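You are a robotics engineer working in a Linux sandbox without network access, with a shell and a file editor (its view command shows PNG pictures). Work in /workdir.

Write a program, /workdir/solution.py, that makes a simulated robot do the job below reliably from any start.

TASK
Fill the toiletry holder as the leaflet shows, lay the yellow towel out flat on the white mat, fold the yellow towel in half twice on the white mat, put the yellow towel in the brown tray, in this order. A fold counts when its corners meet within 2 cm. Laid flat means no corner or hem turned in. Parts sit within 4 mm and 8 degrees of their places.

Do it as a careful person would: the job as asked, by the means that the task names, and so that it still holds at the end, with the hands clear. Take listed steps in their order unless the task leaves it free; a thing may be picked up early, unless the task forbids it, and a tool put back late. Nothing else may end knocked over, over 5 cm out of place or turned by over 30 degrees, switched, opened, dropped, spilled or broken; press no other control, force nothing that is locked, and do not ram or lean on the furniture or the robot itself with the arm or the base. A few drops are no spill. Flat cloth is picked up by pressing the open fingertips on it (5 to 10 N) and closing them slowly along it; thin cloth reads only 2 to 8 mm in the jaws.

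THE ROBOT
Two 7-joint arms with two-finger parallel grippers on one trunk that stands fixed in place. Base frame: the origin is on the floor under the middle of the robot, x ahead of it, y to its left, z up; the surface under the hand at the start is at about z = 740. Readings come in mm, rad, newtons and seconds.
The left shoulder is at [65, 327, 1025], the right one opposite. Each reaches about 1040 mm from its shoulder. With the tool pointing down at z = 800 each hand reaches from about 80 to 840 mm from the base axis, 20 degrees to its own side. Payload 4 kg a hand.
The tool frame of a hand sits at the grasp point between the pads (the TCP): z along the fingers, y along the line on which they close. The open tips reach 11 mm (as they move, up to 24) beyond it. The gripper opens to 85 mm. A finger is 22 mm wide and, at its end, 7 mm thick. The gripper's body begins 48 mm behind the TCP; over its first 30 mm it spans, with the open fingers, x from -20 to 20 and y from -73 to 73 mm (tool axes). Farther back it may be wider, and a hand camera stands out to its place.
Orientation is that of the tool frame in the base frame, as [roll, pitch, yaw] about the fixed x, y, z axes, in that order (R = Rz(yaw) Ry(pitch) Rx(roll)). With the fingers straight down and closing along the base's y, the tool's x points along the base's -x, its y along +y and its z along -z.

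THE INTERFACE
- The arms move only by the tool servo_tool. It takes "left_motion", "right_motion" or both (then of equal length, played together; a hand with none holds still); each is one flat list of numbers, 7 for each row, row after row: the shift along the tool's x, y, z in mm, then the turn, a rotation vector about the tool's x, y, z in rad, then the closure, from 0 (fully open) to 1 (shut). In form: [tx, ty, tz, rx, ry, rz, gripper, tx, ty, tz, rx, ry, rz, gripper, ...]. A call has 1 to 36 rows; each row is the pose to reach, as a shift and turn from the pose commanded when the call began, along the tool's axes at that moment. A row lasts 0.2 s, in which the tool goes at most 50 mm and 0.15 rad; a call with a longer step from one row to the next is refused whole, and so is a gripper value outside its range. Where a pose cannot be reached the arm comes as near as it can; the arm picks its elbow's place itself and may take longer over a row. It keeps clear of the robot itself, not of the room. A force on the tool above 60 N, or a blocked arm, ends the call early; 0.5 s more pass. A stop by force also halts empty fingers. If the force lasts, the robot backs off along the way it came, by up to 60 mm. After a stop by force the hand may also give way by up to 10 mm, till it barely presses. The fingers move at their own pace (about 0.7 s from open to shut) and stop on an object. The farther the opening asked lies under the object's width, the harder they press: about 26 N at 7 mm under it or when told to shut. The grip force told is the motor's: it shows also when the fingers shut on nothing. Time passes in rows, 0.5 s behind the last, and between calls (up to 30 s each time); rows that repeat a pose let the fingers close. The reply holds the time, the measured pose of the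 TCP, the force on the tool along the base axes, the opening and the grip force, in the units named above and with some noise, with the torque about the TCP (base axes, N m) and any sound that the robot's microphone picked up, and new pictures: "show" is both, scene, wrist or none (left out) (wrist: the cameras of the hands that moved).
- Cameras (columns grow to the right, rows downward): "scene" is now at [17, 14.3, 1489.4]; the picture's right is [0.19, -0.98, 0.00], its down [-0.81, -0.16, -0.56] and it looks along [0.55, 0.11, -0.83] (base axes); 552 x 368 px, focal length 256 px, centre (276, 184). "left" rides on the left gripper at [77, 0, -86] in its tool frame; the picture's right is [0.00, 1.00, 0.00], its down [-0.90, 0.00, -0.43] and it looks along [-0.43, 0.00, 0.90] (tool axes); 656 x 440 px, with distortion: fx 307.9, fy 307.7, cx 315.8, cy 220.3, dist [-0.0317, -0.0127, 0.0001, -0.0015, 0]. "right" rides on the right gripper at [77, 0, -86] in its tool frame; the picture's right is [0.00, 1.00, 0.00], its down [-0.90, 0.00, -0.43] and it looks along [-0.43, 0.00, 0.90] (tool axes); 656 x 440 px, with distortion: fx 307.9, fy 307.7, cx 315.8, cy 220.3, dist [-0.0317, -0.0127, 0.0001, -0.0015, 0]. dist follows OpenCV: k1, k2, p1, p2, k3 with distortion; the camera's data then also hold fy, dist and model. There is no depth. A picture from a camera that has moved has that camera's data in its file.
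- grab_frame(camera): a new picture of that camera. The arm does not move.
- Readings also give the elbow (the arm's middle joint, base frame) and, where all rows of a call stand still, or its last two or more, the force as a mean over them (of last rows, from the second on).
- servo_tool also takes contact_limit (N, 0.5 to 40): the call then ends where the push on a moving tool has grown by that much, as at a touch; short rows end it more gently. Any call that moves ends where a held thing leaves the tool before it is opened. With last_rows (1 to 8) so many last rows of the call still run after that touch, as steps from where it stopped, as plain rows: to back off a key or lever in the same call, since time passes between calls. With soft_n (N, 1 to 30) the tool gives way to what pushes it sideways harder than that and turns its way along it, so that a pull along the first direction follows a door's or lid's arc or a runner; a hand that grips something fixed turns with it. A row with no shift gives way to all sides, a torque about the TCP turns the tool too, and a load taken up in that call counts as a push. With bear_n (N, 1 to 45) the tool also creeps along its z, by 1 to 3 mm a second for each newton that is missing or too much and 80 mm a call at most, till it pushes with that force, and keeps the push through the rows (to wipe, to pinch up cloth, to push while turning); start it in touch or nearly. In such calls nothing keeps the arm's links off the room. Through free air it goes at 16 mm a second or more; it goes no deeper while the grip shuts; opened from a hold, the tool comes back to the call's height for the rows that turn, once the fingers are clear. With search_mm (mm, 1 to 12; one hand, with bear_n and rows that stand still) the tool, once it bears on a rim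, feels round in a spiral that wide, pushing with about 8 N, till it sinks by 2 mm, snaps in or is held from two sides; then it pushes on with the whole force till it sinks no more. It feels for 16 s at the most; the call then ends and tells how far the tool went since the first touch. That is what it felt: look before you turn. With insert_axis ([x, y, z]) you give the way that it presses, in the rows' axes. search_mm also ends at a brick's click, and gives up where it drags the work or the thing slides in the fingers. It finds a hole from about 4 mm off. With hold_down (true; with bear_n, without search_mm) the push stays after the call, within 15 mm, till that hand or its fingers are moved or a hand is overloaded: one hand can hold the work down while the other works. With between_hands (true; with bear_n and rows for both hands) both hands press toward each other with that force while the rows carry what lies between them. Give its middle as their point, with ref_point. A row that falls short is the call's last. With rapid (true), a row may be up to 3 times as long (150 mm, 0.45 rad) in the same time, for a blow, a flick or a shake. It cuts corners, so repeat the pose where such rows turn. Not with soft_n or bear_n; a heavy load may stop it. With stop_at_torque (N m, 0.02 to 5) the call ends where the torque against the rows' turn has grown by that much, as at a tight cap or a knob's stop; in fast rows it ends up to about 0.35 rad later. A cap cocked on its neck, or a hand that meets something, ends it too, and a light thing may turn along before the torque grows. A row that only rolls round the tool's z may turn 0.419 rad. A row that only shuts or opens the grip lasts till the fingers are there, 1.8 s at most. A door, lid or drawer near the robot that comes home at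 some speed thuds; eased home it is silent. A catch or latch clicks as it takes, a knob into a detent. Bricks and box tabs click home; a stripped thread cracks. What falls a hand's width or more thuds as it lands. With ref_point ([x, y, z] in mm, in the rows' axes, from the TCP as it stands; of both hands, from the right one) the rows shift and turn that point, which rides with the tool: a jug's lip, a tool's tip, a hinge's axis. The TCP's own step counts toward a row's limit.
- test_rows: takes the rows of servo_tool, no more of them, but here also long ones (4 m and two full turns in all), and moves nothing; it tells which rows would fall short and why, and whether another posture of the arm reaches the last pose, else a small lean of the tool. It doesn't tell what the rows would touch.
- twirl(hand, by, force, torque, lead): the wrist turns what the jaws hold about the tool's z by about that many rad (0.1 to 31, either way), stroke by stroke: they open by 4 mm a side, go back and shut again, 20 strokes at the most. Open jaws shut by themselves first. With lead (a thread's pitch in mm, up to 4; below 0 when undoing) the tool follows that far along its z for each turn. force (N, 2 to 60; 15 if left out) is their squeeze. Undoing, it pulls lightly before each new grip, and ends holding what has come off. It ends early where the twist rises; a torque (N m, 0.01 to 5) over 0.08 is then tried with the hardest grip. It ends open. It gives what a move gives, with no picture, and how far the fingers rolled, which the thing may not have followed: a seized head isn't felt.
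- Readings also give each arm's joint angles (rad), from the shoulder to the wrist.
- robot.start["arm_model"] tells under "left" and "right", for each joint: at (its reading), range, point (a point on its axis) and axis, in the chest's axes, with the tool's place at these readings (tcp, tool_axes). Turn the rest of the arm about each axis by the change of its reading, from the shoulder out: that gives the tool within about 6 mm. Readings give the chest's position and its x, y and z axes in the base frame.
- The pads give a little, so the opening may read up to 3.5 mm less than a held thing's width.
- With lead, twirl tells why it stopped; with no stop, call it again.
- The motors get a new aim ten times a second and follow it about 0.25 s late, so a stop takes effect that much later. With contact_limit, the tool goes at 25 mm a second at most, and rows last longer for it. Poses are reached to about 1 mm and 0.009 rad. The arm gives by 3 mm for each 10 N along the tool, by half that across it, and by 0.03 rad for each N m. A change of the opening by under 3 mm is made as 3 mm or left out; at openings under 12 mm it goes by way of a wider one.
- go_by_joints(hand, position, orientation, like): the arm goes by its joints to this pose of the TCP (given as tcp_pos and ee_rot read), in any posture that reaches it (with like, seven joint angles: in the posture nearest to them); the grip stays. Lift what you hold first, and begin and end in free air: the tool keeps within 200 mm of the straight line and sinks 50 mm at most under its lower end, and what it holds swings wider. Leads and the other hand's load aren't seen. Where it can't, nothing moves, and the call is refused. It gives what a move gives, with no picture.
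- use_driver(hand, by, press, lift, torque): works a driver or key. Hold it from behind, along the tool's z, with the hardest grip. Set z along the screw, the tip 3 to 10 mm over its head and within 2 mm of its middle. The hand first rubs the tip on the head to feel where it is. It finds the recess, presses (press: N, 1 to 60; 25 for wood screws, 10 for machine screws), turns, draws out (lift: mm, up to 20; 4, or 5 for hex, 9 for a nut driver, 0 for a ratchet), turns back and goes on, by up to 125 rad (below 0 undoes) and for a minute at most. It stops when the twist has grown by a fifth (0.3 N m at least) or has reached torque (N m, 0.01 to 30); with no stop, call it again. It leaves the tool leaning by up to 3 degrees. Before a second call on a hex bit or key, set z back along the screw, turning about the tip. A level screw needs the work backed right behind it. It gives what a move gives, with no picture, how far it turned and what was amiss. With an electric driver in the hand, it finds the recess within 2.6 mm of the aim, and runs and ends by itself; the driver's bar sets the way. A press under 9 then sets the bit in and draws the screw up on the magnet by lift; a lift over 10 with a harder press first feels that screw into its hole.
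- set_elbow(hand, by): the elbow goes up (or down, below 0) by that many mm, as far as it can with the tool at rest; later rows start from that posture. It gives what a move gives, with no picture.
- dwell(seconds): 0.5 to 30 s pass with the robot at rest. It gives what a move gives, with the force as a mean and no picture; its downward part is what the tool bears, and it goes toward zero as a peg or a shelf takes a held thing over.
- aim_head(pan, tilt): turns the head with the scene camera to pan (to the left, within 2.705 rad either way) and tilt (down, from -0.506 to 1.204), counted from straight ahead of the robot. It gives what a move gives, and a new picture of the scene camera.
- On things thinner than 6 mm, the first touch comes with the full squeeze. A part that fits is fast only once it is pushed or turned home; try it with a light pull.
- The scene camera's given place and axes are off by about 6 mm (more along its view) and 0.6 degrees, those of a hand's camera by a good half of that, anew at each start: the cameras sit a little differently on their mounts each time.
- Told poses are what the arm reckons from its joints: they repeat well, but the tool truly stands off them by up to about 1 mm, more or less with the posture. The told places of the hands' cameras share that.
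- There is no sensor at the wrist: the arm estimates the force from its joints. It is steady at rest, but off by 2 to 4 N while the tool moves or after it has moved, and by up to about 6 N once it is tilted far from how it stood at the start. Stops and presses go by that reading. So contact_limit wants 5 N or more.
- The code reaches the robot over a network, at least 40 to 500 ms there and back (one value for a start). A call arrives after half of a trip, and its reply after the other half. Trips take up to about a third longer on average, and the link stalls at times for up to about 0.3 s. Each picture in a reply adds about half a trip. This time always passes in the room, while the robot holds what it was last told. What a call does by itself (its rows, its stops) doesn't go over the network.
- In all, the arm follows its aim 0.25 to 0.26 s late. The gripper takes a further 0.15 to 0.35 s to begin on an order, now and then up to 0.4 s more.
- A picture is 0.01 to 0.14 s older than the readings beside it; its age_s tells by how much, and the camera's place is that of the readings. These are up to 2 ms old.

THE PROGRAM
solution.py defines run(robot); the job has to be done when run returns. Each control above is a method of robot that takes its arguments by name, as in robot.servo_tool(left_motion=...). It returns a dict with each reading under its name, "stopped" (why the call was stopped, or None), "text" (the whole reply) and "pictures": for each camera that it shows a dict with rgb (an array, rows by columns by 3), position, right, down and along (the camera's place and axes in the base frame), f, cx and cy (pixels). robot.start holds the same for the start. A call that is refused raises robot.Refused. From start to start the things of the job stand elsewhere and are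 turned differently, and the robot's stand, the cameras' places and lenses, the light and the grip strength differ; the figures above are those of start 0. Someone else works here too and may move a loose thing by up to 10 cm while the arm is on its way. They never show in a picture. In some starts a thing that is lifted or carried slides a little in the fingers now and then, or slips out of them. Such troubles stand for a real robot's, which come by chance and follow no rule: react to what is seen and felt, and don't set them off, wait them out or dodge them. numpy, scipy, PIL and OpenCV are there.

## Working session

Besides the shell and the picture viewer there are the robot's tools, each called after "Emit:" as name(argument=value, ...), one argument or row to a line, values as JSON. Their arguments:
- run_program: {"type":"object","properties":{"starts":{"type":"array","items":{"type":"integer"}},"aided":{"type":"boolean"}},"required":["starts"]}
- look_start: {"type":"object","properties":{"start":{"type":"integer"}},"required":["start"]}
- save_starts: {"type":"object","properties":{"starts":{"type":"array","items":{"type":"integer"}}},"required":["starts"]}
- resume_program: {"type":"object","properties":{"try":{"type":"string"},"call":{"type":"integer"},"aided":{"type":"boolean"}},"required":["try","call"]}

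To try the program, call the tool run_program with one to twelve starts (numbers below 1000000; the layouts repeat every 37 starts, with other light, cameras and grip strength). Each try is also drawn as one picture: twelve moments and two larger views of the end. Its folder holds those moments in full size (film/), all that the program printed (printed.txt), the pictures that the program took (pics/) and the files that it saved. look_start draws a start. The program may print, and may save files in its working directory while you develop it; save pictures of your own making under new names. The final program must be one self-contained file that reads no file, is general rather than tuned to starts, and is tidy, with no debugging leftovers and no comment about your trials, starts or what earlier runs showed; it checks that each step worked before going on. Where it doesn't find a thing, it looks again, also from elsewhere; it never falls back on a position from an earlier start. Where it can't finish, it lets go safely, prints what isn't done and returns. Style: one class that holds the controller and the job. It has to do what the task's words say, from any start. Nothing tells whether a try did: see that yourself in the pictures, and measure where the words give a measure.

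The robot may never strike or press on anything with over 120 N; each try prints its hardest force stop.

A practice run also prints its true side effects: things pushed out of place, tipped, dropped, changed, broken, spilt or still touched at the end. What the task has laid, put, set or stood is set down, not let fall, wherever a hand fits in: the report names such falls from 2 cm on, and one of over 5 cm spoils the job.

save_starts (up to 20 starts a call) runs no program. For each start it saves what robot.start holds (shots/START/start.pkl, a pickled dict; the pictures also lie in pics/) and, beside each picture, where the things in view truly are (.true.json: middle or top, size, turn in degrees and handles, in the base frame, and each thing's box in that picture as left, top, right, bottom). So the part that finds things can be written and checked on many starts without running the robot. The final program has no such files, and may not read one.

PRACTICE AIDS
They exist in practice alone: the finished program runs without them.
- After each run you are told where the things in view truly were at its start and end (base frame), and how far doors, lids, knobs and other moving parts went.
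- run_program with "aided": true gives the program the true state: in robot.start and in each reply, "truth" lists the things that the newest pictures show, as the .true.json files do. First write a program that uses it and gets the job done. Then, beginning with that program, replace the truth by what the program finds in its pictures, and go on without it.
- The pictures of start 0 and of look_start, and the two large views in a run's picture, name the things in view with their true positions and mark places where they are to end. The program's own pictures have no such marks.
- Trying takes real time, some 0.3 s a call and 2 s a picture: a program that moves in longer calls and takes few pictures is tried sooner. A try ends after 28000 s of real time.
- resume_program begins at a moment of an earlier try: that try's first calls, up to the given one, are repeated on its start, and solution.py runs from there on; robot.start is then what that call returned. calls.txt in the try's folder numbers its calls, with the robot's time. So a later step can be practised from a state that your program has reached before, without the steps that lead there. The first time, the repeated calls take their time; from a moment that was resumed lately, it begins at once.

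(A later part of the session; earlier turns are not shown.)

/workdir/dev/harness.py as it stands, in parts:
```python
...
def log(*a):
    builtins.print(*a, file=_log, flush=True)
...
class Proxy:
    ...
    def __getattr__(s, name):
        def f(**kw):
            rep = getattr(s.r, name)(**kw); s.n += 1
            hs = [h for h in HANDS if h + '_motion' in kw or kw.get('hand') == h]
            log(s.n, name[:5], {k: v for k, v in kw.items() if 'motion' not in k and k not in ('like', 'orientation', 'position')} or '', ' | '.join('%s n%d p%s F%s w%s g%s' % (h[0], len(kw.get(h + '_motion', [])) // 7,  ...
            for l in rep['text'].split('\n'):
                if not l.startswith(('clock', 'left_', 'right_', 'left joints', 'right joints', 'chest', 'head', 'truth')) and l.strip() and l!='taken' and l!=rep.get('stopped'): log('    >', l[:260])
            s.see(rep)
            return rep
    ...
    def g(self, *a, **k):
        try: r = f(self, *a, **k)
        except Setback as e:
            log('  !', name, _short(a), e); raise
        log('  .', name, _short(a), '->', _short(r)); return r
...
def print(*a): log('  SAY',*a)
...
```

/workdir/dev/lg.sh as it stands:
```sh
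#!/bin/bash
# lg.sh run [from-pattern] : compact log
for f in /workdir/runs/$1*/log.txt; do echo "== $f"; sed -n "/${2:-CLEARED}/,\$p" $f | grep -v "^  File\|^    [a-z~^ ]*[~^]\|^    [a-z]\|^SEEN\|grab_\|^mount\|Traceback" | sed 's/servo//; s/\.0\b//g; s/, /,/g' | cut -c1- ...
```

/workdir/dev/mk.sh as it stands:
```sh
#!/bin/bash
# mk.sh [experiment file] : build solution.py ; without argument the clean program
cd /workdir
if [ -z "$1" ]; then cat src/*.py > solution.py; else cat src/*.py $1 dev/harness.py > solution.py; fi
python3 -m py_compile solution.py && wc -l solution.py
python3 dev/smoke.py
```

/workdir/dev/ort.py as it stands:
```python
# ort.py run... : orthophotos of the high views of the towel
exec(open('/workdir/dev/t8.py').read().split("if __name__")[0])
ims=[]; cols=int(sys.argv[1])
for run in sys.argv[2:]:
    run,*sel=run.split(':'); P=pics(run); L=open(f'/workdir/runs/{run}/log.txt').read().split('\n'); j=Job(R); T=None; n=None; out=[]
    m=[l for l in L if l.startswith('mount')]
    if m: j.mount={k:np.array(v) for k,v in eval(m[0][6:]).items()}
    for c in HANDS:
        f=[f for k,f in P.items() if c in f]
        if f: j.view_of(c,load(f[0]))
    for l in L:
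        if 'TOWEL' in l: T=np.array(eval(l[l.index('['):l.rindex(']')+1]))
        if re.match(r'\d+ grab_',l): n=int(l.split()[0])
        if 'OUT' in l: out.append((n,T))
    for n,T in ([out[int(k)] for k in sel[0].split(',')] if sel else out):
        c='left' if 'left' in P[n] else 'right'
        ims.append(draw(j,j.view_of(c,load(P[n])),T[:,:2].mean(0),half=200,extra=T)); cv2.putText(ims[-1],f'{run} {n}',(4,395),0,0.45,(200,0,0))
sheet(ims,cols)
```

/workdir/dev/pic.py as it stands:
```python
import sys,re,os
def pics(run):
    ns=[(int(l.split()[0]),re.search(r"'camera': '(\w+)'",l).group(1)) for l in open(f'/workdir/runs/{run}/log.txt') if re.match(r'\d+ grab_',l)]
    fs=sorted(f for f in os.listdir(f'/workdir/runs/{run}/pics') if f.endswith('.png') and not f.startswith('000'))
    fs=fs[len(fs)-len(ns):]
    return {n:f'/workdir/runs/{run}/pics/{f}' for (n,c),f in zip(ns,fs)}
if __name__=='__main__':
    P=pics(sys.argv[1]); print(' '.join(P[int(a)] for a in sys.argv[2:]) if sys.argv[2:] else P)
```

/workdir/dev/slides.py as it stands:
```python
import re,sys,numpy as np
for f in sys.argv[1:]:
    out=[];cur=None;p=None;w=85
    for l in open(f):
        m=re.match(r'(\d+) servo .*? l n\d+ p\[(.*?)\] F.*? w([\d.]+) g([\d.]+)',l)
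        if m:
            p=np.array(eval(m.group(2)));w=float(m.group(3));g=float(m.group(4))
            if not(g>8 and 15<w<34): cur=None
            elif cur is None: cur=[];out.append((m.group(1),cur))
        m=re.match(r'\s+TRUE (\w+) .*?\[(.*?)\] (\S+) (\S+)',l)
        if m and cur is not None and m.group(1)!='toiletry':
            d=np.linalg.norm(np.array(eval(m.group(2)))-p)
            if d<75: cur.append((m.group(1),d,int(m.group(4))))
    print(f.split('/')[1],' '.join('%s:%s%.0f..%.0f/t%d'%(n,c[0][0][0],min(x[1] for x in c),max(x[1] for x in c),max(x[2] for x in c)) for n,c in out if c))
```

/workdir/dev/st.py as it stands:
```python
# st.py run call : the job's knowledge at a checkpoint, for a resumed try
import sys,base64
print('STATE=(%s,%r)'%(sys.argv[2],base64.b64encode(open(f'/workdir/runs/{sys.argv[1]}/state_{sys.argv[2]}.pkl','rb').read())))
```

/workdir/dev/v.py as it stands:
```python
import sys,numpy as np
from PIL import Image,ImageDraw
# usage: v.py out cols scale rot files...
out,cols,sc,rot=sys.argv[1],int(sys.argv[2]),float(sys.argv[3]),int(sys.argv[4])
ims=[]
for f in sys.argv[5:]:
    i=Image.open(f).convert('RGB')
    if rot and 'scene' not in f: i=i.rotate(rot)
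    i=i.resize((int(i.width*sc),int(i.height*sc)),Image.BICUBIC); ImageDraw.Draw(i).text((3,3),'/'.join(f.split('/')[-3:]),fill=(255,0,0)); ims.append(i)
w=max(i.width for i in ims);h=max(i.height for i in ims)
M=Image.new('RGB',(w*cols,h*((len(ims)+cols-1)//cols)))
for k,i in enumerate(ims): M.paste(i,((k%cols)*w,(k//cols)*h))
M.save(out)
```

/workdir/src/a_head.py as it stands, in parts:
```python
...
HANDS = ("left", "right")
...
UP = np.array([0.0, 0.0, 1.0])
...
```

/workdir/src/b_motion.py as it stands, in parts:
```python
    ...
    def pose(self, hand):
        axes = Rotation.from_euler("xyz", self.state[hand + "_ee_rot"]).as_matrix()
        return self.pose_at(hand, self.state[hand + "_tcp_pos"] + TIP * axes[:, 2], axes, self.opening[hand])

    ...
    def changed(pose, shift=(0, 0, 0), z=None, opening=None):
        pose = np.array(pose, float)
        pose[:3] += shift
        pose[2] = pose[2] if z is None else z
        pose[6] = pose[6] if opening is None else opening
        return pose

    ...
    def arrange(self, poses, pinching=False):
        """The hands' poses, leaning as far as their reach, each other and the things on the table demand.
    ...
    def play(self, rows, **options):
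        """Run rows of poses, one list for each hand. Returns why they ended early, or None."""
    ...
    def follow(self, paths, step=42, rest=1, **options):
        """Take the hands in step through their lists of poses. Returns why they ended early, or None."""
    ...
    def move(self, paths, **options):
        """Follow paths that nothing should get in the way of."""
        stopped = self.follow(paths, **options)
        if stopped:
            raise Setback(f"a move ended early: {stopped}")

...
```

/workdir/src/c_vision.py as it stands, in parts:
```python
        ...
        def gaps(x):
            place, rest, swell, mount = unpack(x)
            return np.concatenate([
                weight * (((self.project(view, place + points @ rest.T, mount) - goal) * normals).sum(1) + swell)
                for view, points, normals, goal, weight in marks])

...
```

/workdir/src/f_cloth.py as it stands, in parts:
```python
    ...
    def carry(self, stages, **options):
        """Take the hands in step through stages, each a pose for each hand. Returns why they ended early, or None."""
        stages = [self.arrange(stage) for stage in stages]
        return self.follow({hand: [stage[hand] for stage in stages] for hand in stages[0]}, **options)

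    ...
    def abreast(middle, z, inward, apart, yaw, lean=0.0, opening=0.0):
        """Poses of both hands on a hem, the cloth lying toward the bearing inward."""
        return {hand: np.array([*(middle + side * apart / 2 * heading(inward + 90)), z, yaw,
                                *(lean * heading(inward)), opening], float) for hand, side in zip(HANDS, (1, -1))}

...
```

```bash
cd /workdir && python3 dev/slides.py runs/044_start*/log.txt runs/029*/log.txt runs/030*/log.txt; dev/lg.sh 044_start27 "OUT from 171" 190 | grep -v "^  \. " | sed 's/the held thing left the tool.*/LEFT/; s/; the commanded.*//' | sed -n '5,16p;28,40p'
```

```text
044_start0 20:o49..50/t1 37:g48..49/t0 54:b51..52/t0 71:p49..50/t1 88:r48..49/t1 105:p36..37/t1
044_start25 18:o49..50/t1 35:g49..49/t1 52:b49..50/t1 69:p49..50/t1 86:r49..50/t1 103:p36..37/t1
044_start27 31:o51..52/t1 50:g50..51/t1 67:b49..75/t1 84:p49..50/t1 101:r49..50/t1 118:p54..74/t23 143:p33..33/t1
044_start31 18:o49..50/t1 35:g50..50/t0 52:b49..50/t0 69:p49..50/t0 86:r49..50/t1 103:p35..36/t0
044_start33 18:o49..50/t0 35:g49..50/t0 52:b49..50/t0 69:p49..50/t1 86:r51..51/t1 99:r52..52/t1 116:p36..37/t0
044_start6 20:o49..50/t2 37:g52..52/t1 54:b49..50/t2 81:p55..55/t3 99:r49..50/t2 116:p34..36/t2
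029_start1 17:o49..50/t1 32:g51..52/t2 48:b52..52/t1 63:p50..51/t7 84:r50..51/t1 99:p35..36/t0
029_start10 33:o49..50/t2 66:g49..72/t2
029_start16 17:o49..49/t2 32:g49..50/t7 48:b49..50/t1 63:p49..69/t9 79:r51..52/t2 94:p34..35/t2
029_start2 17:o50..51/t1 32:g49..50/t1 47:b49..51/t10 63:p49..58/t14 86:p51..58/t16 109:p49..50/t12 132:p49..51/t9 155:p49..55/t15 178:p50..57/t14 201:p50..56/t12 224:p50..56/t11
029_start27 17:o49..50/t1 32:g50..50/t2 47:b49..50/t10 63:p50..50/t0
029_start29 17:o49..50/t0 32:g49..50/t0 47:b49..74/t2 62:p48..50/t27
029_start3 17:o49..49/t0 32:g51..52/t1 47:b48..72/t0 62:p49..49/t19 85:p48..74/t10 107:r49..49/t0 122:p34..37/t20 142:p48..49/t0
029_start6 19:o49..49/t2 34:g52..53/t1 49:b49..74/t2 71:p51..52/t1 86:r52..54/t6 102:p36..39/t24
030_start10 18:o49..49/t32 29:p34..35/t25
030_start2 18:o49..50/t32 29:p34..35/t32
030_start27 20:o49..49/t32 31:p33..35/t16
030_start29 18:o49..49/t32 29:p36..37/t14 51:o25..26/t90 64:o48..49/t0 81:g49..50/t0 98:b52..52/t0 115:p48..49/t0 132:r51..52/t1 149:p35..35/t0 190:o42..70/t1 212:p42..42/t1 223:p42..42/t1 245:p42..42/t1 256:p42..42/t1 267:p43..43/t0
030_start40 18:o49..50/t32 29:p35..36/t16
030_start45 18:o50..50/t32 29:p34..35/t16 51:o25..26/t90 64:o49..50/t1 81:g51..52/t1 98:b51..52/t1 115:p48..49/t1 132:r48..49/t0 149:p33..38/t1
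178  {'contact_limit': 7} l n6 p[563.8,-191.1,770.3] F[-0.3,0.6,1.5] w39.6 g0 | r n6 p[469.6,-252.7,768.7] F[0,1.4,2.7] w40 g0.5 row 6 (right hand): the force on the tool changed by as muc 3
      TOWEL [[454,-227,742],[515,-504,745],[599,-424,743],[546,-166,743]] 0.46 774
179  {'bear_n': 8} l n14 p[564.2,-193.1,769.6] F[-1.7,0.5,8.2] w7.6 g20.8 | r n14 p[472.9,-252.6,769.3] F[-0.8,-0.3,9.7] w6 g21.4  355.1 623
      TOWEL [[462,-242,741],[511,-491,745],[598,-422,743],[554,-179,743]] 0.44 770
180   l n3 p[564.2,-193.1,769.6] F[-1.6,0.6,8.2] w7.6 g20.2 | r n3 p[472.9,-252.6,769.3] F[-0.7,-0.4,9.7] w6 g21.6  356.4 630
181   l n22 p[678.3,122.2,1059.8] F[-2.1,-7,-0.4] w4.4 g8.1 | r n22 p[675,-52.3,1058.1] F[-0.9,8.4,0.3] w4 g41.3  361.8 654
      TOWEL [[677,-82,1026],[688,-123,796],[674,80,821],[665,97,1037]] 0.14 1053
182  {'contact_limit': 6} l n14 p[680.1,142.5,1060.7] F[-0.2,-0.5,0.3] w0 g15.8 | r n14 p[678.8,-71.4,1057.3] F[-1.3,2.1,-0.9] w4 g40.7 row 4 (left hand): LEFT
      TOWEL [[681,-102,1025],[697,-151,797],[712,-61,773],[680,14,908]] 0.18 1048
183   l n19 p[518.4,139.3,798.5] F[0.2,0.3,0.1] w0 g32.7 | r n19 p[519.6,-69.7,799.6] F[-0.3,0.9,1.5] w3.6 g40.5  367.5 675
      TOWEL [[514,-100,769],[746,-143,743],[759,-30,745],[564,-41,745]] 0.41 790
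  SAY Trying again: the towel has not come along: None.
193   l n15 p[511.6,-25.1,835.2] F[-0.5,1.6,-0.5] w39.6 g0.1 | r n15 p[504.8,-93,834.5] F[0,2.2,-1.1] w39.6 g0  392.2 725
196   l n3 p[507.6,-30.3,790.5] F[-0.8,2,-0.2] w39.6 g0.1 | r n3 p[504.9,-91.2,788.7] F[-0.5,1.8,-0.5] w39.6 g0  393.9 730
      TOWEL [[476,-87,745],[747,-142,743],[759,-31,745],[566,-40,745]] 0.43 782
197  {'contact_limit': 7} l n6 p[507.9,-31.4,772.5] F[-1.8,2,2.8] w39.6 g0 | r n6 p[505.8,-90.7,770.1] F[-0.7,1.1,1.5] w39.6 g0 row 6 (left hand): touch 395.9 737
      TOWEL [[474,-85,744],[747,-142,743],[759,-31,745],[567,-40,744]] 0.43 782
198  {'bear_n': 8} l n14 p[510.2,-32.1,773.2] F[0,3.4,7] w8.4 g18.8 | r n14 p[509.5,-88.1,770.6] F[0.5,-0.1,11.2] w7.6 g19  404.5 799
      TOWEL [[495,-85,743],[738,-149,743],[759,-31,745],[561,-43,745]] 0.41 785
199   l n3 p[510.2,-32.1,773.2] F[0,3.3,7] w8.4 g18.5 | r n3 p[509.5,-88.1,770.6] F[0.5,-0.1,11] w7.6 g18.7  405.7 809
200   l n17 p[538.2,55.3,1014.3] F[-1,0.9,-0.6] w4.4 g41 | r n17 p[533.4,-133.8,1012] F[-1.3,2,0.5] w0 g32.9 row 11 (right hand): LEFT
      TOWEL [[469,48,886],[527,-29,745],[602,35,745],[547,116,890]] 0.17 1006
  SAY Trying again: the towel has not come along: stopped in row 11 (right hand): LEFT
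201  {'contact_limit': 8} l n25 p[538.9,54.6,793.2] F[-0.3,1.3,3.7] w4.4 g41 row 24 (left hand): the force on the tool changed by as muc 418.9 858
      TOWEL [[514,79,745],[532,-37,745],[603,32,745],[532,112,746]] 0.24 797
```

```bash
cd /workdir && python3 dev/v.py /tmp/a.png 2 1.0 0 $(python3 dev/pic.py 044_start33 141 143 144) $(python3 dev/pic.py 044_start27 175)
```

```text
(no output)
```

View /tmp/a.png

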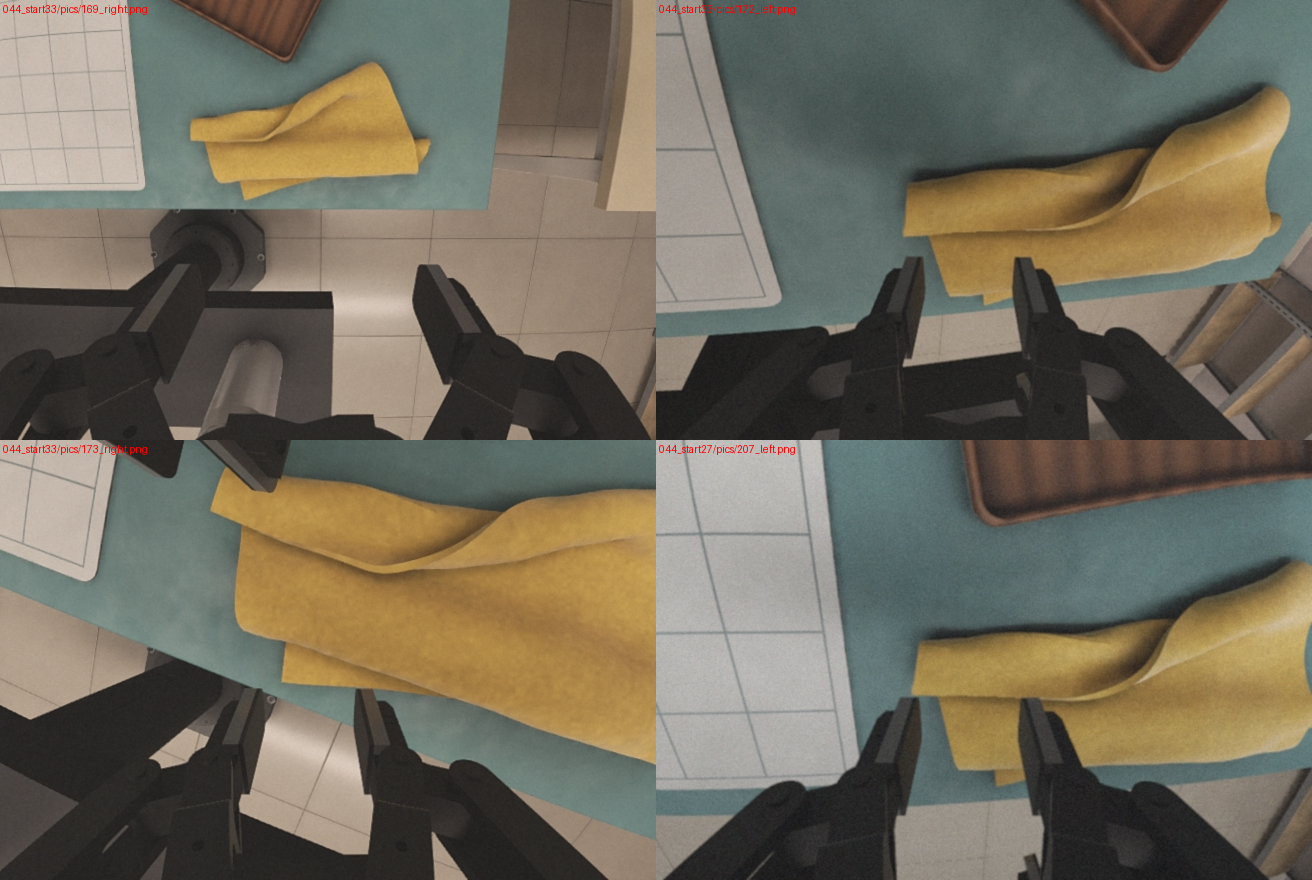

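```bash
cd /workdir && cat > dev/gaps.py <<'E'
# gaps.py logs : corner offsets after each step, relative to the bottom layer
import re,sys,numpy as np
for f in sys.argv[1:]:
    T=None; out=[]
    for l in open(f):
        if 'TOWEL' in l: T=np.array(eval(l[l.index('['):l.rindex(']')+1]))
        if 'OUT' in l and T is not None:
            D=np.linalg.norm(T[:,None,:2]-T[:,:2],axis=2); g=np.sort(D[np.triu_indices(4,1)])
            if g[1]<40 and g[2]>230:
                s='F1'
                for P in (T[np.argsort(T[:,0])[:2]],T[np.argsort(T[:,0])[2:]]):
                    P=P[np.argsort(P[:,2])]; s+=' %s'%(P[1]-P[0]).tolist()
                out.append(s)
            elif g[-1]<50:
                P=T[np.argsort(T[:,2])]; out.append('F2 '+' '.join(str(p.tolist()) for p in P[1:]-P[0])+' max %.0f/%.0f'%(g[-1],np.linalg.norm(T[:,None]-T,axis=2).max()))
    print(f.split('/')[1],' | '.join(out).replace(', ',','))
E
python3 dev/gaps.py runs/044*/log.txt; dev/lg.sh 044_start25 "OUT from 145" 150 | grep -v "^  \. " | sed 's/; the commanded.*//' | sed -n '3,52p'
```

```text
044_start0 F1 [7,4,16] [5,2,13] | F2 [5,1,5] [14,7,9] [0,4,21] max 16/21 | F2 [8,-2,5] [14,7,8] [0,-6,19] max 19/22
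044_start25 F1 [9,9,17] [3,3,9] | F2 [3,1,6] [20,13,8] [4,6,21] max 24/25 | F2 [6,2,6] [19,12,9] [2,2,20] max 22/24
044_start27 F1 [6,-3,15] [10,19,0]
044_start31 F1 [7,7,15] [3,1,9] | F2 [2,0,6] [15,11,10] [7,7,21] max 19/23 | F2 [8,3,6] [15,17,10] [4,5,20] max 23/25
044_start33 
044_start6 F1 [10,3,14] [8,4,8] | F2 [7,4,6] [27,13,6] [26,9,22] max 30/35 | F2 [5,3,6] [23,11,7] [19,1,21] max 25/28
149   l n21 p[660.1,216,839.2] F[1,2.2,-1.3] w38.5 g0.1 | r n21 p[400.6,204.8,834.5] F[-0.3,0,-0.7] w37.4 g0.1  321.5 598
152   l n3 p[658.5,217.5,791.6] F[-0.1,0.2,0.1] w38.5 g0 | r n3 p[401.1,207.3,791.9] F[0,-0.4,0.2] w37.4 g0.1  323.8 602
153  {'contact_limit': 7} l n6 p[658.4,216.6,767.9] F[1.1,2.4,0.4] w38.5 g0 | r n6 p[400.1,206.6,768.4] F[-0.3,-0.2,-0.6] w37.4 g0  325.7 606
154  {'bear_n': 8} l n13 p[659.8,213.6,768] F[-0.9,0.2,8.1] w4.5 g35.7 | r n13 p[401.5,206.4,767.6] F[-0.7,-0.9,7.9] w3.8 g36  337.5 648
      TOWEL [[388,-57,745],[678,-49,745],[672,213,746],[391,205,747]] 0.95 759
155   l n3 p[659.8,213.6,768.1] F[-0.9,0.1,8.1] w4.5 g36.6 | r n3 p[401.5,206.4,767.6] F[-0.5,-1,7.7] w3.8 g36.1  338.9 655
156   l n17 p[656.9,26.7,840.5] F[0.6,1,0] w3.8 g35.6 | r n17 p[399,14.4,842.1] F[0,-0.4,-0.1] w3.8 g35.7  343.1 669
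      TOWEL [[389,-58,745],[679,-47,745],[669,28,818],[388,15,821]] 0.52 833
      TOWEL [[389,-58,745],[679,-47,745],[669,28,819],[388,15,821]] 0.52 833
159   l n5 p[669.5,-13.2,783.7] F[-0.1,3.4,-0.6] w3.8 g35.8 | r n5 p[412.2,-23.4,783.4] F[-0.3,0.1,-0.2] w3.8 g35.8  346.3 682
      TOWEL [[389,-58,745],[679,-48,745],[682,-12,762],[402,-23,762]] 0.52 774
160   l n3 p[668.8,-14.1,782.8] F[1.6,2.6,-1.3] w50 g0.2 | r n3 p[411,-22.7,783] F[-0.4,0.2,0.1] w49.7 g0  348.2 690
      TOWEL [[389,-58,745],[679,-48,745],[681,-36,767],[400,-42,769]] 0.52 769
161   l n8 p[671.4,-73.2,803.5] F[0.1,2.8,-1.4] w50 g0 | r n8 p[413.3,-83.9,803.8] F[-0.5,0.1,-2] w49.7 g0.2  350.6 698
      TOWEL [[389,-58,745],[679,-48,745],[682,-45,754],[398,-49,762]] 0.52 762
162   l n4 p[670,-71.9,923] F[1.1,0.6,-0.4] w50 g0 | r n4 p[413.8,-82.9,923.7] F[-0.1,-0.3,-1.1] w49.7 g0.2  352.4 700
163   r n16 p[430,-480.5,1054.3] F[0,-0.8,-0.6] w49.7 g0  356.3 704
164   l n9 p[473,14.8,1099.6] F[-0.4,0.7,0.2] w85 g0  358.9 706
  OUT from 162 area 0.50 box [300. 151.] fill 0.94 rel [ 11. -75.] hems [297. 145. 291. 146.] tips [ 4.  9. 12. 11.] folds 1 gaps [4,13,281,284,290,29
166   l n17 p[403.5,74.9,838.6] F[-0.1,0.7,-1.2] w38.1 g0.1 | r n17 p[401.8,-42.9,837.8] F[0.6,-0.8,-0.8] w39.5 g0.1  363.8 712
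169   l n3 p[404,74.7,795] F[0.9,1.5,0.6] w38.1 g0 | r n3 p[400.9,-43.8,795] F[-0.4,-0.5,0.1] w39.5 g0  366.1 717
170  {'contact_limit': 7} l n6 p[403.4,74.2,771.3] F[1.2,0.3,-0.6] w38.1 g0 | r n6 p[401.3,-43.4,771.3] F[0.6,-0.9,-0.6] w39.5 g0.1  368 723
      TOWEL [[389,-58,746],[679,-48,745],[682,-45,754],[398,-53,754]] 0.52 757
171  {'bear_n': 8} l n13 p[407.7,72.6,769.9] F[0.3,3.6,10] w8 g34.5 | r n13 p[405.8,-40.7,770.5] F[1.7,-0.8,8.5] w5.9 g13.6  378.2 783
      TOWEL [[407,-53,750],[667,-50,745],[671,-47,753],[406,-46,767]] 0.48 769
172   l n3 p[407.7,72.6,769.9] F[0.3,3.7,10.2] w8 g34.5 | r n3 p[405.8,-40.7,770.6] F[1.7,-0.7,8.4] w5.9 g13.2  379.6 795
173   l n17 p[601.9,82.6,840.1] F[1.3,0.1,-0.9] w7.7 g33.6 | r n17 p[598.3,-35.8,840.1] F[-1.2,1.4,0.3] w3.8 g35.3  383.8 819
      TOWEL [[597,-48,821],[665,-50,745],[669,-48,752],[598,-40,837]] 0.26 839
      TOWEL [[597,-48,821],[665,-50,745],[669,-48,752],[598,-40,837]] 0.26 839
176   l n5 p[638.7,85.1,792.1] F[-0.8,0.5,-0.1] w7.7 g31.9 | r n5 p[640.6,-32.6,792.1] F[0.3,0,-0.1] w3.8 g35.1  386.8 835
      TOWEL [[643,-44,774],[663,-52,745],[667,-50,752],[641,-37,789]] 0.25 791
177   l n3 p[639.5,85.7,792.1] F[0.6,0.5,-0.7] w49.3 g0.2 | r n3 p[640.8,-32.3,792.2] F[-0.2,0.1,0.5] w49.7 g0  388.7 841
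      TOWEL [[654,-43,778],[663,-52,745],[666,-50,752],[663,-34,788]] 0.26 789
178   l n8 p[702.1,86.1,813.3] F[0.3,3,-0.1] w49.3 g0.1 | r n8 p[703.9,-32.2,813.7] F[1,1.5,-1.5] w49.7 g0  391.1 848
      TOWEL [[667,-46,766],[663,-52,745],[666,-51,751],[683,-39,753]] 0.27 778
179   l n4 p[702.1,85.9,922.6] F[0.9,1.3,0.1] w49.3 g0.1 | r n4 p[704.4,-32,922.8] F[0.4,-0.5,-0.5] w49.7 g0.1  392.7 849
180   r n15 p[428.9,-480.5,1053] F[-0.5,-0.2,-0.2] w49.7 g0  396.5 852
181   l n16 p[545.2,24,1100.2] F[-0.8,2,0.2] w85 g0.1  400.4 855
  OUT from 179 area 0.26 box [154. 152.] fill 0.93 rel [ 81. -70.] hems [150. 140. 140. 151.] tips [33. 15.  5. 15. 19.] folds 2 gaps [3,5,7,17,21,24]
183   l n14 p[430.2,479.9,1051.6] F[0.7,0.9,-0.4] w85 g0.1  404.7 861
184   r n17 p[582.9,3.9,838.4] F[-0.1,-0.1,-1.5] w75.9 g0.1  408.9 864
186   r n2 p[581.7,3.7,802.3] F[0.5,-0.5,-0.8] w75.9 g0.1  410.5 866
187  {'contact_limit': 7} r n6 p[582.3,3.6,778] F[-0.3,0.3,0.5] w75.9 g0.2  412.5 871
      TOWEL [[667,-46,766],[663,-52,745],[666,-51,751],[683,-39,753]] 0.27 774
188  {'bear_n': 8} r n24 p[585.7,4.2,777.2] F[0,-1.1,9] w18.9 g34.1  419.4 906
      TOWEL [[647,-42,765],[646,-47,745],[649,-45,751],[664,-32,753]] 0.18 788
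189   r n3 p[585.7,4.2,777.2] F[0,-1.1,9] w18.9 g34  420.7 914
190   r n7 p[580.4,4.1,882.6] F[0.4,-0.3,-1.2] w18.5 g31.6  422.9 928
      TOWEL [[626,-48,819],[596,-54,798],[612,-49,804],[620,-41,797]] 0.13 894
191   r n17 p[676.6,-261.8,887.6] F[0.7,0.3,-0.8] w17.8 g30.2  427.1 952
```

```bash
cd /workdir && dev/lg.sh 044_start6 "OUT from 177" 150 | grep -v "^  \. " | sed 's/; the commanded.*//' | sed -n '3,24p'; python3 dev/v.py /tmp/a.png 2 0.9 0 $(python3 dev/pic.py 044_start6 189 190) $(python3 dev/pic.py 044_start25 174 175)
```

```text
181   l n16 p[512.5,45.1,837.8] F[0.5,-0.1,-0.6] w38.4 g0 | r n16 p[493.9,-73.7,839.4] F[-0.5,-1.9,1.8] w37.6 g0.1  330.1 666
184   l n3 p[512.2,43.7,794.4] F[0.7,-1.5,-0.6] w38.4 g0 | r n3 p[491.8,-75,795.1] F[-0.4,0.5,1.1] w37.6 g0  331.6 670
185  {'contact_limit': 7} l n6 p[511.7,43.9,771.9] F[0.1,0,-0.2] w38.4 g0.3 | r n6 p[493.1,-74.3,771.7] F[0.9,-2.7,1.4] w37.6 g0  333.4 673
      TOWEL [[478,-84,744],[764,-122,745],[772,-118,753],[488,-83,752]] 0.53 758
186  {'bear_n': 8} l n13 p[517.2,40.7,770.1] F[0.8,0,10.1] w9.2 g35.5 | r n13 p[496,-72.7,771.8] F[1.3,-0.5,8.8] w6.8 g35.5  339.1 700
      TOWEL [[495,-87,745],[755,-120,745],[762,-117,753],[498,-82,765]] 0.49 770
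187   l n3 p[517.2,40.7,770.1] F[0.8,-0.1,10.2] w9.2 g34.6 | r n3 p[496,-72.7,771.8] F[1.2,-0.5,8.9] w6.8 g34.9  340.3 704
188   l n17 p[708.1,19.7,839] F[-0.6,-4.1,-0.5] w9.2 g34.6 | r n17 p[692.6,-98.4,841.5] F[0.4,2.2,1.1] w6 g32.7  344.3 723
      TOWEL [[688,-112,816],[745,-121,745],[752,-117,753],[693,-107,835]] 0.26 839
      TOWEL [[688,-112,816],[745,-121,745],[752,-117,753],[693,-107,834]] 0.26 838
191   l n5 p[745,22.6,792.8] F[0.9,-3.9,-1.6] w9.2 g34.5 | r n5 p[726.5,-94.8,792.7] F[0.5,2.6,2.1] w6 g32.5  346.6 736
      TOWEL [[726,-110,767],[745,-121,745],[752,-117,753],[728,-103,786]] 0.25 790
192   l n3 p[745,24.6,791.5] F[0.4,-1.4,-1.9] w50 g0.1 | r n3 p[727,-96.6,791.7] F[-0.2,1,0.6] w50 g0.1  348.3 743
      TOWEL [[732,-103,797],[745,-121,745],[752,-118,752],[749,-101,793]] 0.26 797
193   l n8 p[804.2,14.3,812.5] F[0.8,-1.5,-1.2] w50 g0 | r n8 p[789,-104.6,813] F[-1.8,0.3,1.4] w50 g0.1  350.6 753
      TOWEL [[771,-113,767],[745,-122,745],[752,-118,751],[772,-109,751]] 0.28 775
194   l n4 p[802.7,14.4,921.6] F[0.7,-0.5,-1.6] w50 g0.1 | r n4 p[787.4,-104.4,923.5] F[0.3,0.6,1.1] w50 g0  352.1 755
195   r n15 p[430,-479.7,1052.3] F[0.9,-0.7,0.6] w50 g0  355.8 759
196   l n14 p[603.6,-37.3,1095] F[0.7,-1.4,-0.7] w85.2 g0.1  359.3 762
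  OUT from 194 area 0.27 box [158. 159.] fill 0.91 rel [ 76. -89.] hems [152. 152. 144. 151.] tips [11.  6. 18. 20.] folds 2 gaps [4,8,20,22,28,30] op
198   l n15 p[429.3,479.5,1054.1] F[0.2,-2.2,-1] w85.2 g0.1  363.2 769
199   r n16 p[679.4,-58.7,838] F[0.3,-1,0.8] w76.8 g0.1  367 775
```

View /tmp/a.png

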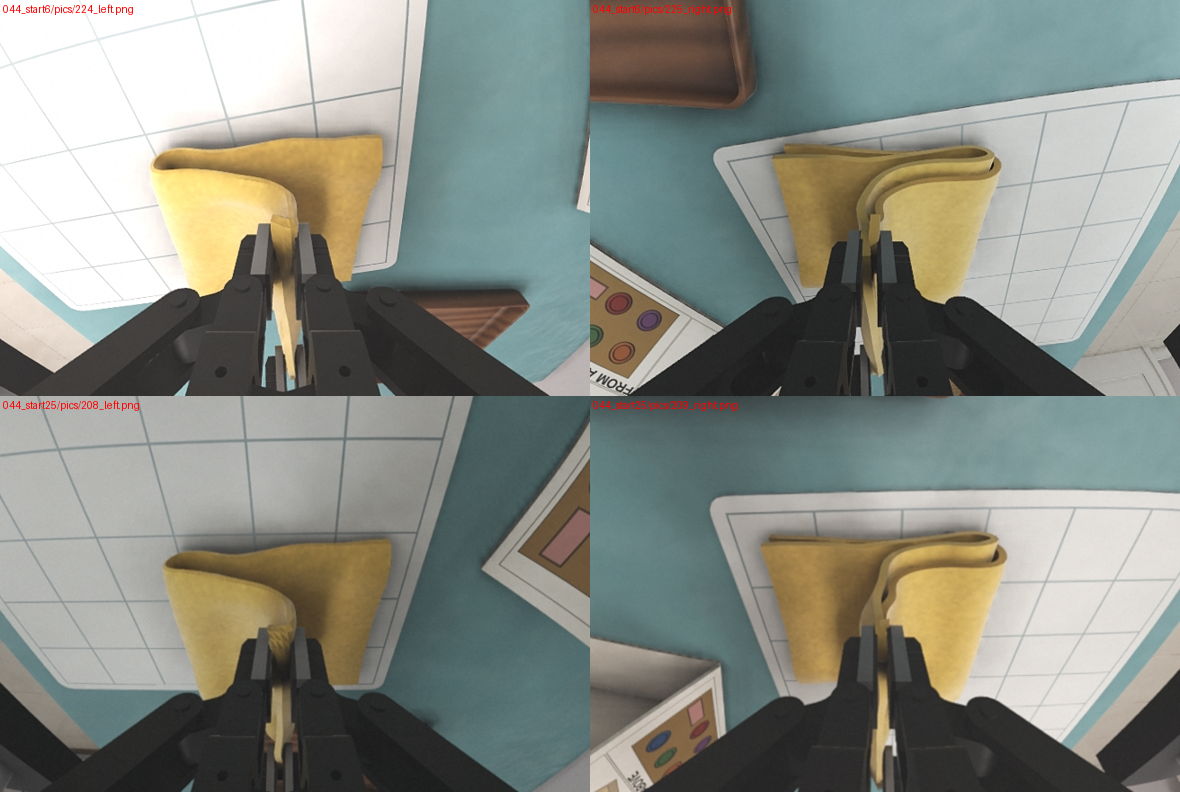

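```bash
cd /workdir && python3 dev/st.py 044_start0 140 > /tmp/st.py && cat > dev/x_g.py <<'E'
TRACE=[]
def gather(j,grips,tail):
    grips=j.arrange(grips,pinching=True)
    j.carry([{h:j.changed(g,z=z) for h,g in grips.items()} for z in (800,)])
    j.move({h:[j.changed(g,14*UP)] for h,g in grips.items()},step=20,rest=0)
    j.follow({h:[g] for h,g in grips.items()},step=5,contact_limit=7)
    op=[40]*3+list(np.linspace(40,13,8))+tail
    j.play({h:[j.changed(j.pose(h),0.3*(i%2)*UP,opening=o) for i,o in enumerate(op)] for h in grips},bear_n=8)
def grip(j,o): j.play({h:[j.changed(j.pose(h),opening=o)]*3 for h in HANDS})
def main(j):
    m=j.seen['mat']['place'][:2]
    for k,(tail,after) in enumerate((([4]*3,[0]),([0]*3,[4,0]),([8]*3,[4,0]),([0]*3,[1,0]))):
        log('VARIANT',tail,after)
        gather(j,j.abreast(m+[-100+55*k,0],744,0,250,90,0,40),tail)
        for o in after: grip(j,o)
        j.carry([{h:j.changed(j.pose(h),z=790) for h in HANDS}]); j.carry([{h:j.changed(j.pose(h),z=748) for h in HANDS}],step=15)
        grip(j,45); j.carry([{h:j.changed(j.pose(h),z=800) for h in HANDS}])
    r=j.robot.test_rows(left_motion=[0,0,-50,0,0,0,0.5, 0,300,-50,0,0,0,0.5,0,900,-50,0,0,0,0.5],right_motion=[0,0,-50,0,0,0,0.5]*3); log({k:v for k,v in r.items()})
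    r=j.robot.test_rows(left_motion=[-250,0,-50,0,0,0,0.5],right_motion=[0,0,-50,0,0,0,0.5]); log({k:v for k,v in r.items()})
    r=j.robot.test_rows(left_motion=[0,0,-50,0,0,0,0.5],right_motion=[0,0,-50,0,0,0,0.5]); log({k:v for k,v in r.items()})
E
python3 - <<'E'
p='/workdir/dev/harness.py'; s=open(p).read()
s=s.replace("            rep = getattr(s.r, name)(**kw); s.n += 1\n","            rep = getattr(s.r, name)(**kw); s.n += 1\n            if name == 'test_rows': log(s.n, 'test', rep['text'][:400].replace('\\n', ' / '), int(time.time() - s.t0)); return rep\n")
open(p,'w').write(s)
E
dev/mk.sh "/tmp/st.py dev/x_g.py"
```

```text
1345 solution.py
smoke ok: servo_tool
```

Emit:
resume_program(
  try="runs/044_start0",
  call=140,
  aided=true,
)

```text
start 0: the program ran to its end; ended at 387 s after 42 calls; force stops 0; side effects: none; picture: runs/045_start0/film.png
truly, at the start (base frame, mm): toiletry holder middle [435.0, 549.0, 754.0], turned -17.0 degrees; orange hair wash bottle middle [586.0, 602.0, 783.0], turned -42.0 degrees; green hair balm bottle middle [634.0, 525.0, 783.0], turned -119.0 degrees; blue shower gel bottle middle [673.0, 648.0, 783.0], turned 15.0 degrees; purple hand cream bottle middle [402.0, 429.0, 783.0], turned 156.0 degrees; red bath foam bottle middle [633.0, 399.0, 783.0], turned 165.0 degrees; pink soap bar middle [487.0, 404.0, 762.0], turned -100.0 degrees; yellow towel middle [440.0, -202.0, 752.0], its own corners [[359.0, -99.0, 743.0], [433.0, -375.0, 745.0], [514.0, -292.0, 743.0], [450.0, -35.0, 761.0]], 46% lying open; white mat top [530.0, 150.0, 742.0], turned -90.0 degrees; brown tray top [666.0, -171.0, 745.0], turned -71.0 degrees; brown tray middle [666.0, -171.0, 752.0], turned -71.0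 degrees
truly, at the end (base frame, mm): toiletry holder middle [435.0, 549.0, 754.0], turned -17.0 degrees; orange hair wash bottle middle [392.0, 591.0, 791.0], turned -38.0 degrees; green hair balm bottle middle [443.0, 576.0, 791.0], turned -114.0 degrees; blue shower gel bottle middle [494.0, 560.0, 791.0], turned 18.0 degrees; purple hand cream bottle middle [375.0, 538.0, 791.0], turned 160.0 degrees; red bath foam bottle middle [427.0, 522.0, 791.0], turned 168.0 degrees; pink soap bar middle [479.0, 506.0, 770.0], turned 163.0 degrees; yellow towel middle [522.0, 157.0, 750.0], its own corners [[390.0, 1.0, 745.0], [604.0, 27.0, 745.0], [606.0, 306.0, 745.0], [386.0, 283.0, 745.0]], 82% lying open; white mat top [530.0, 150.0, 742.0], turned -90.0 degrees; brown tray top [666.0, -171.0, 745.0], turned -71.0 degrees; brown tray middle [666.0, -171.0, 752.0], turned -71.0 degrees; toiletry leaflet middle [912.0, 329.0, 873.0], turned -74.0 degrees
```

```bash
cd /workdir && grep -v TOWEL runs/045_start0/log.txt | sed -E 's/ p\[[^]]*\] F\[[^]]*\]//g; s/servo//' | cut -c1-700; tail -4 runs/045_start0/calls.txt
```

```text
VARIANT [4, 4, 4] [0]
141   l n4 w40.3 g0.1 | r n4 w39.7 g0.1  287.3 1
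142   l n3 w40.3 g0.0 | r n3 w39.7 g0.0  288.6 2
143  {'contact_limit': 7} l n4 w40.3 g0.0 | r n4 w40.0 g0.2  290.3 5
144  {'bear_n': 8} l n14 w6.1 g8.4 | r n14 w6.1 g7.7  296.1 23
145   l n3 w4.3 g25.7 | r n3 w4.3 g26.4  297.9 29
146   l n3 w4.3 g26.1 | r n3 w4.3 g26.1  299.2 35
147   l n4 w4.3 g25.7 | r n4 w4.3 g26.0  300.8 40
148   l n3 w44.4 g0.0 | r n3 w44.4 g0.1  302.8 45
149   l n3 w44.4 g0.1 | r n3 w44.4 g0.1  304.1 47
VARIANT [0, 0, 0] [4, 0]
150   l n3 w40.3 g0.0 | r n3 w40.0 g0.1  305.5 48
151   l n3 w40.3 g0.1 | r n3 w40.0 g0.1  306.9 50
152  {'contact_limit': 7} l n4 w40.3 g0.1 | r n4 w40.3 g0.1  308.5 53
153  {'bear_n': 8} l n14 w6.4 g7.6 | r n14 w6.4 g7.4  317.2 82
154   l n3 w6.4 g7.0 | r n3 w5.2 g4.9  320.5 94
155   l n3 w6.4 g7.4 | r n3 w4.1 g25.9  326.7 115
156   l n3 w6.1 g6.4 | r n3 w4.1 g25.9  328.1 120
157   l n4 w6.1 g7.0 | r n4 w4.1 g26.5  329.6 126
158   l n3 w45.2 g0.0 | r n3 w45.2 g0.1  331.8 134
159   l n3 w45.2 g0.1 | r n3 w45.5 g0.1  333.2 138
VARIANT [8, 8, 8] [4, 0]
160   l n3 w40.0 g0.0 | r n3 w40.3 g0.1  334.6 139
161   l n3 w40.0 g0.1 | r n3 w40.3 g0.1  335.9 142
162  {'contact_limit': 7} l n4 w40.0 g0.1 | r n4 w40.3 g0.3  337.5 146
163  {'bear_n': 8} l n14 w8.1 g4.6 | r n14 w8.4 g3.7  341.6 163
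164   l n3 w6.1 g6.8 | r n3 w5.5 g7.6  343.9 173
165   l n3 w4.9 g25.3 | r n3 w4.3 g25.8  345.7 180
166   l n3 w4.3 g25.7 | r n3 w4.3 g25.6  347.0 185
167   l n4 w4.3 g26.0 | r n4 w4.3 g26.0  348.6 191
168   l n3 w44.4 g0.1 | r n3 w45.2 g0.0  350.6 197
169   l n3 w44.4 g0.1 | r n3 w45.2 g0.1  351.9 199
VARIANT [0, 0, 0] [1, 0]
170   l n3 w39.7 g0.1 | r n3 w40.0 g0.2  353.3 201
171   l n3 w39.7 g0.0 | r n3 w40.0 g0.1  354.7 203
172  {'contact_limit': 7} l n4 w39.7 g0.4 | r n4 w40.0 g0.0  356.3 207
173  {'bear_n': 8} l n14 w4.3 g25.6 | r n14 w6.1 g5.9  366.2 244
174   l n3 w4.3 g26.5 | r n3 w6.1 g6.2  372.4 265
175   l n3 w4.3 g25.7 | r n3 w6.1 g6.1  378.5 286
176   l n3 w4.3 g25.6 | r n3 w5.2 g3.8  379.9 291
177   l n4 w4.3 g26.2 | r n4 w5.5 g4.5  381.4 297
178   l n3 w44.7 g0.0 | r n3 w44.4 g0.1  384.3 308
179   l n3 w44.7 g0.0 | r n3 w44.4 g0.1  385.7 311
180 test left hand would fall short: row 2, 3 (row 2: joint 4 at its end (1 is at the shoulder); short by 116.0 mm and 0.0 rad; no clear posture reaches the last pose from here) 312
{'stopped': None, 'text': 'left hand would fall short: row 2, 3 (row 2: joint 4 at its end (1 is at the shoulder); short by 116.0 mm and 0.0 rad; no clear posture reaches the last pose from here)', 'left hand would fall short': 'row 2, 3 (row 2: joint 4 at its end (1 is at the shoulder); short by 116.0 mm and 0.0 rad; no clear posture reaches the last pose from here)', 'truth': [{'name': 'toiletry holder', 'centre': [435.0, 549.0, 754.0], 'size': [176.0, 112.0, 28.0], 'yaw': -17.0, 'tilt': 0, 'foot_top_z': [740.0, 768.0]}, {'name': 'orange hair wash bottle', 'centre': [392.0, 591.0, 791.0], 'size': [32.0, 32.0, 86.0], 'yaw': -38.0, 'tilt': 0, 'foot_top_z': [748.0, 834.0]}, {'name': 'green ha
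181 test left hand would fall short: row 1 (row 1: the arm would meet the other arm; short by 106.0 mm and 0.0 rad; no clear posture reaches the last pose from here) 313
{'stopped': None, 'text': 'left hand would fall short: row 1 (row 1: the arm would meet the other arm; short by 106.0 mm and 0.0 rad; no clear posture reaches the last pose from here)', 'left hand would fall short': 'row 1 (row 1: the arm would meet the other arm; short by 106.0 mm and 0.0 rad; no clear posture reaches the last pose from here)', 'truth': [{'name': 'toiletry holder', 'centre': [435.0, 549.0, 754.0], 'size': [176.0, 112.0, 28.0], 'yaw': -17.0, 'tilt': 0, 'foot_top_z': [740.0, 768.0]}, {'name': 'orange hair wash bottle', 'centre': [392.0, 591.0, 791.0], 'size': [32.0, 32.0, 86.0], 'yaw': -38.0, 'tilt': 0, 'foot_top_z': [748.0, 834.0]}, {'name': 'green hair balm bottle', 'centre
182 test every row is in reach 313
{'stopped': None, 'text': 'every row is in reach', 'every row is in reach': '', 'truth': [{'name': 'toiletry holder', 'centre': [435.0, 549.0, 754.0], 'size': [176.0, 112.0, 28.0], 'yaw': -17.0, 'tilt': 0, 'foot_top_z': [740.0, 768.0]}, {'name': 'orange hair wash bottle', 'centre': [392.0, 591.0, 791.0], 'size': [32.0, 32.0, 86.0], 'yaw': -38.0, 'tilt': 0, 'foot_top_z': [748.0, 834.0]}, {'name': 'green hair balm bottle', 'centre': [443.0, 576.0, 791.0], 'size': [32.0, 32.0, 86.0], 'yaw': -114.0, 'tilt': 0, 'foot_top_z': [748.0, 834.0]}, {'name': 'blue shower gel bottle', 'centre': [494.0, 560.0, 791.0], 'size': [32.0, 32.0, 86.0], 'yaw': 18.0, 'tilt': 0, 'foot_top_z': [748.0, 834.0]}, {'name
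mount {'left': [1.46, 1.25, -0.33, 0.05, -0.07, -0.07], 'right': [0.79, 0.71, -4.35, -0.1, 0.21, 0.07], 'scene': [0.0, 0.0, 0.0, 0.0, 0.0, 0.0]}
179 385.7 s servo_tool
180 385.9 s test_rows
181 386.2 s test_rows
182 386.4 s test_rows
```

```bash
cd /workdir && dev/lg.sh 044_start27 "OUT from 235" 260 | grep -v "^  \. " | sed 's/; the commanded.*//' | sed -n '3,40p' | cut -c1-250; ls runs/044_start27/film
```

```text
239   l n20 p[755.2,150.6,839.7] F[-1.1,0.9,2] w38 g0.1 | r n20 p[498.7,158.6,837.1] F[-2,1.5,-0.5] w38 g0.1  528.4 1144
242   l n3 p[755.6,150.7,791.3] F[0.8,2,-0.1] w38 g0.1 | r n3 p[498.7,157.6,791.6] F[-1.2,1.1,-0.4] w38 g0.1  530.1 1148
243  {'contact_limit': 7} l n6 p[755.6,151.2,767.9] F[0.8,1.6,1.5] w38 g0.1 | r n6 p[497.9,159.1,767.9] F[-0.5,1.9,1] w38 g0  531.9 1151
      TOWEL [[464,-117,746],[741,-124,746],[764,164,747],[485,173,747]] 0.99 755
244  {'bear_n': 8} l n13 p[758.1,149.4,768.9] F[2.1,-0.2,7.8] w5.2 g6.2 | r n13 p[499.4,159.4,768.4] F[-0.8,0.2,8.3] w4 g40.9  541.4 1186
      TOWEL [[460,-103,747],[749,-110,746],[761,150,765],[486,159,747]] 0.98 765
245   l n3 p[758.1,149.4,768.9] F[2.2,-0.2,7.7] w5.2 g6.1 | r n3 p[499.4,159.5,768.4] F[-0.8,0.3,8.4] w4 g40.3  542.6 1191
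246   l n17 p[731,-40.3,839.9] F[-0.1,0.6,0.3] w4.8 g4.7 | r n17 p[481.1,-37.8,841.9] F[0,2.5,0.2] w4 g41.1  546.7 1208
      TOWEL [[461,-104,747],[749,-110,746],[735,-40,836],[467,-37,821]] 0.49 836
      TOWEL [[461,-104,747],[749,-110,746],[735,-40,837],[467,-37,821]] 0.49 837
249   l n5 p[737.7,-72.9,782.3] F[-1.3,0.4,-0.4] w4.8 g4.6 | r n5 p[484.9,-71.5,782.9] F[0.4,2.3,1] w4 g41  549.2 1219
      TOWEL [[461,-103,747],[748,-111,747],[742,-72,779],[471,-70,762]] 0.48 779
250   l n3 p[737.2,-73.2,782.1] F[-0.9,0.6,-0.8] w49.6 g0 | r n3 p[486.4,-70.7,782.8] F[-1,2.3,-0.9] w49.6 g0.1  551 1225
      TOWEL [[461,-104,747],[749,-110,747],[749,-54,766],[467,-87,771]] 0.48 776
251   l n8 p[735.1,-133,801.4] F[-3,1.9,-0.4] w49.6 g0 | r n8 p[484.6,-132.1,803.6] F[-1,1.5,-0.3] w49.6 g0.1  553.3 1231
      TOWEL [[456,-91,745],[735,-157,743],[725,-176,743],[462,-94,760]] 0.54 761
252   l n4 p[734,-133.2,920.4] F[-1.5,1.5,-0.4] w49.6 g0 | r n4 p[484.7,-132,923.8] F[-1.1,1.6,0.4] w49.6 g0  555.5 1233
253   r n15 p[429.8,-480.5,1053.7] F[-1.1,1.8,0.3] w49.6 g0  559.1 1237
254   l n9 p[552.1,-38.5,1099] F[-1,1,-0.3] w85.2 g0.1  561.5 1239
  OUT from 252 area 0.51 box [300. 155.] fill 0.93 rel [  -8. -113.] hems [282. 152. 298. 147.] tips [10.  8.  3. 10.] folds 1 gaps [7,21,275,280,282,287] open 0.54
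256   l n28 p[520.2,25.6,839.9] F[0,-0.1,0.6] w39.2 g0 | r n28 p[488.6,-92.2,839.4] F[-1,0.9,0.4] w40.8 g0  569 1247
259   l n3 p[520.3,25.4,790.6] F[-0.3,1,0.9] w39.2 g0.2 | r n3 p[489.4,-92.5,791] F[-1.1,0.9,0.6] w40.8 g0.1  570.7 1251
260  {'contact_limit': 7} l n6 p[522.7,25.5,771.8] F[0.3,1.2,6.1] w39.2 g0.8 | r n6 p[490.3,-92.3,770.4] F[-1,1.9,5.3] w40.8 g0.4  572.5 1256
      TOWEL [[456,-90,743],[737,-154,743],[728,-173,743],[462,-95,745]] 0.54 761
261  {'bear_n': 8} l n14 p[523,25.1,774.9] F[0.7,1,7.8] w7.2 g29.5 | r n14 p[490.8,-92,772] F[-1.6,1.4,8.3] w6 g15.7  581.4 1298
      TOWEL [[472,-93,743],[729,-147,743],[721,-166,743],[477,-97,746]] 0.5 764
262   l n3 p[523,25.1,774.9] F[0.7,1.1,7.7] w7.2 g29.3 | r n3 p[490.8,-92,772] F[-1.6,1.4,8.3] w6 g15.4  582.6 1305
263   l n16 p[669.2,93.6,1062.5] F[-2.1,-2.3,-0.5] w5.2 g40.8 | r n16 p[670.3,-34.3,1061.8] F[-1.1,4.8,-0.7] w4 g41.2 row 16 (left hand): the arm was blocked (hand on the other  587.5 1326
    > stops so far: 1
      TOWEL [[619,23,954],[648,77,759],[681,-28,794],[672,-45,1024]] 0.12 1051
  SAY Trying again: the towel has not come along: stopped in row 16 (left hand): the arm was blocked (hand on the other arm)
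264  {'contact_limit': 8} l n30 p[668.7,94.1,843.5] F[-1,-1.9,1.4] w5.2 g41 | r n30 p[670.4,-32.4,844] F[-1.1,4.2,-1.2] w4 g40.8 row 24 (left hand): the force on the tool changed by as muc 597.4 1359
    > stops so far: 1
      TOWEL [[634,46,757],[624,85,745],[674,-29,745],[672,-43,806]] 0.25 833
265   l n4 p[668.8,95.2,842.7] F[-0.5,0.6,1.4] w49.2 g0.1 | r n4 p[670.7,-33.9,843.2] F[-0.5,1.6,-0.1] w50.4 g0.1  599.4 1364
    > stops so far: 1
      TOWEL [[634,42,752],[624,85,747],[674,-29,745],[594,-6,746]] 0.28 813
266   l n4 p[668.5,95.4,948.3] F[-0.4,2.3,1.6] w49.2 g0 | r n4 p[670.4,-34,948.8] F[0,2.7,-0.5] w50.4 g0.1  600.8 1365
00_0s.png
01_50s.png
02_71s.png
03_107s.png
04_133s.png
05_169s.png
06_210s.png
07_278s.png
08_355s.png
09_467s.png
10_581s.png
11_691s.png
```

```bash
cd /workdir && python3 dev/ort.py 4 044_start31:0,1 044_start25:1 044_start6:1 044_start27:1,2,3,5 044_start33:2,3,4,6
```

```text
(no output)
```

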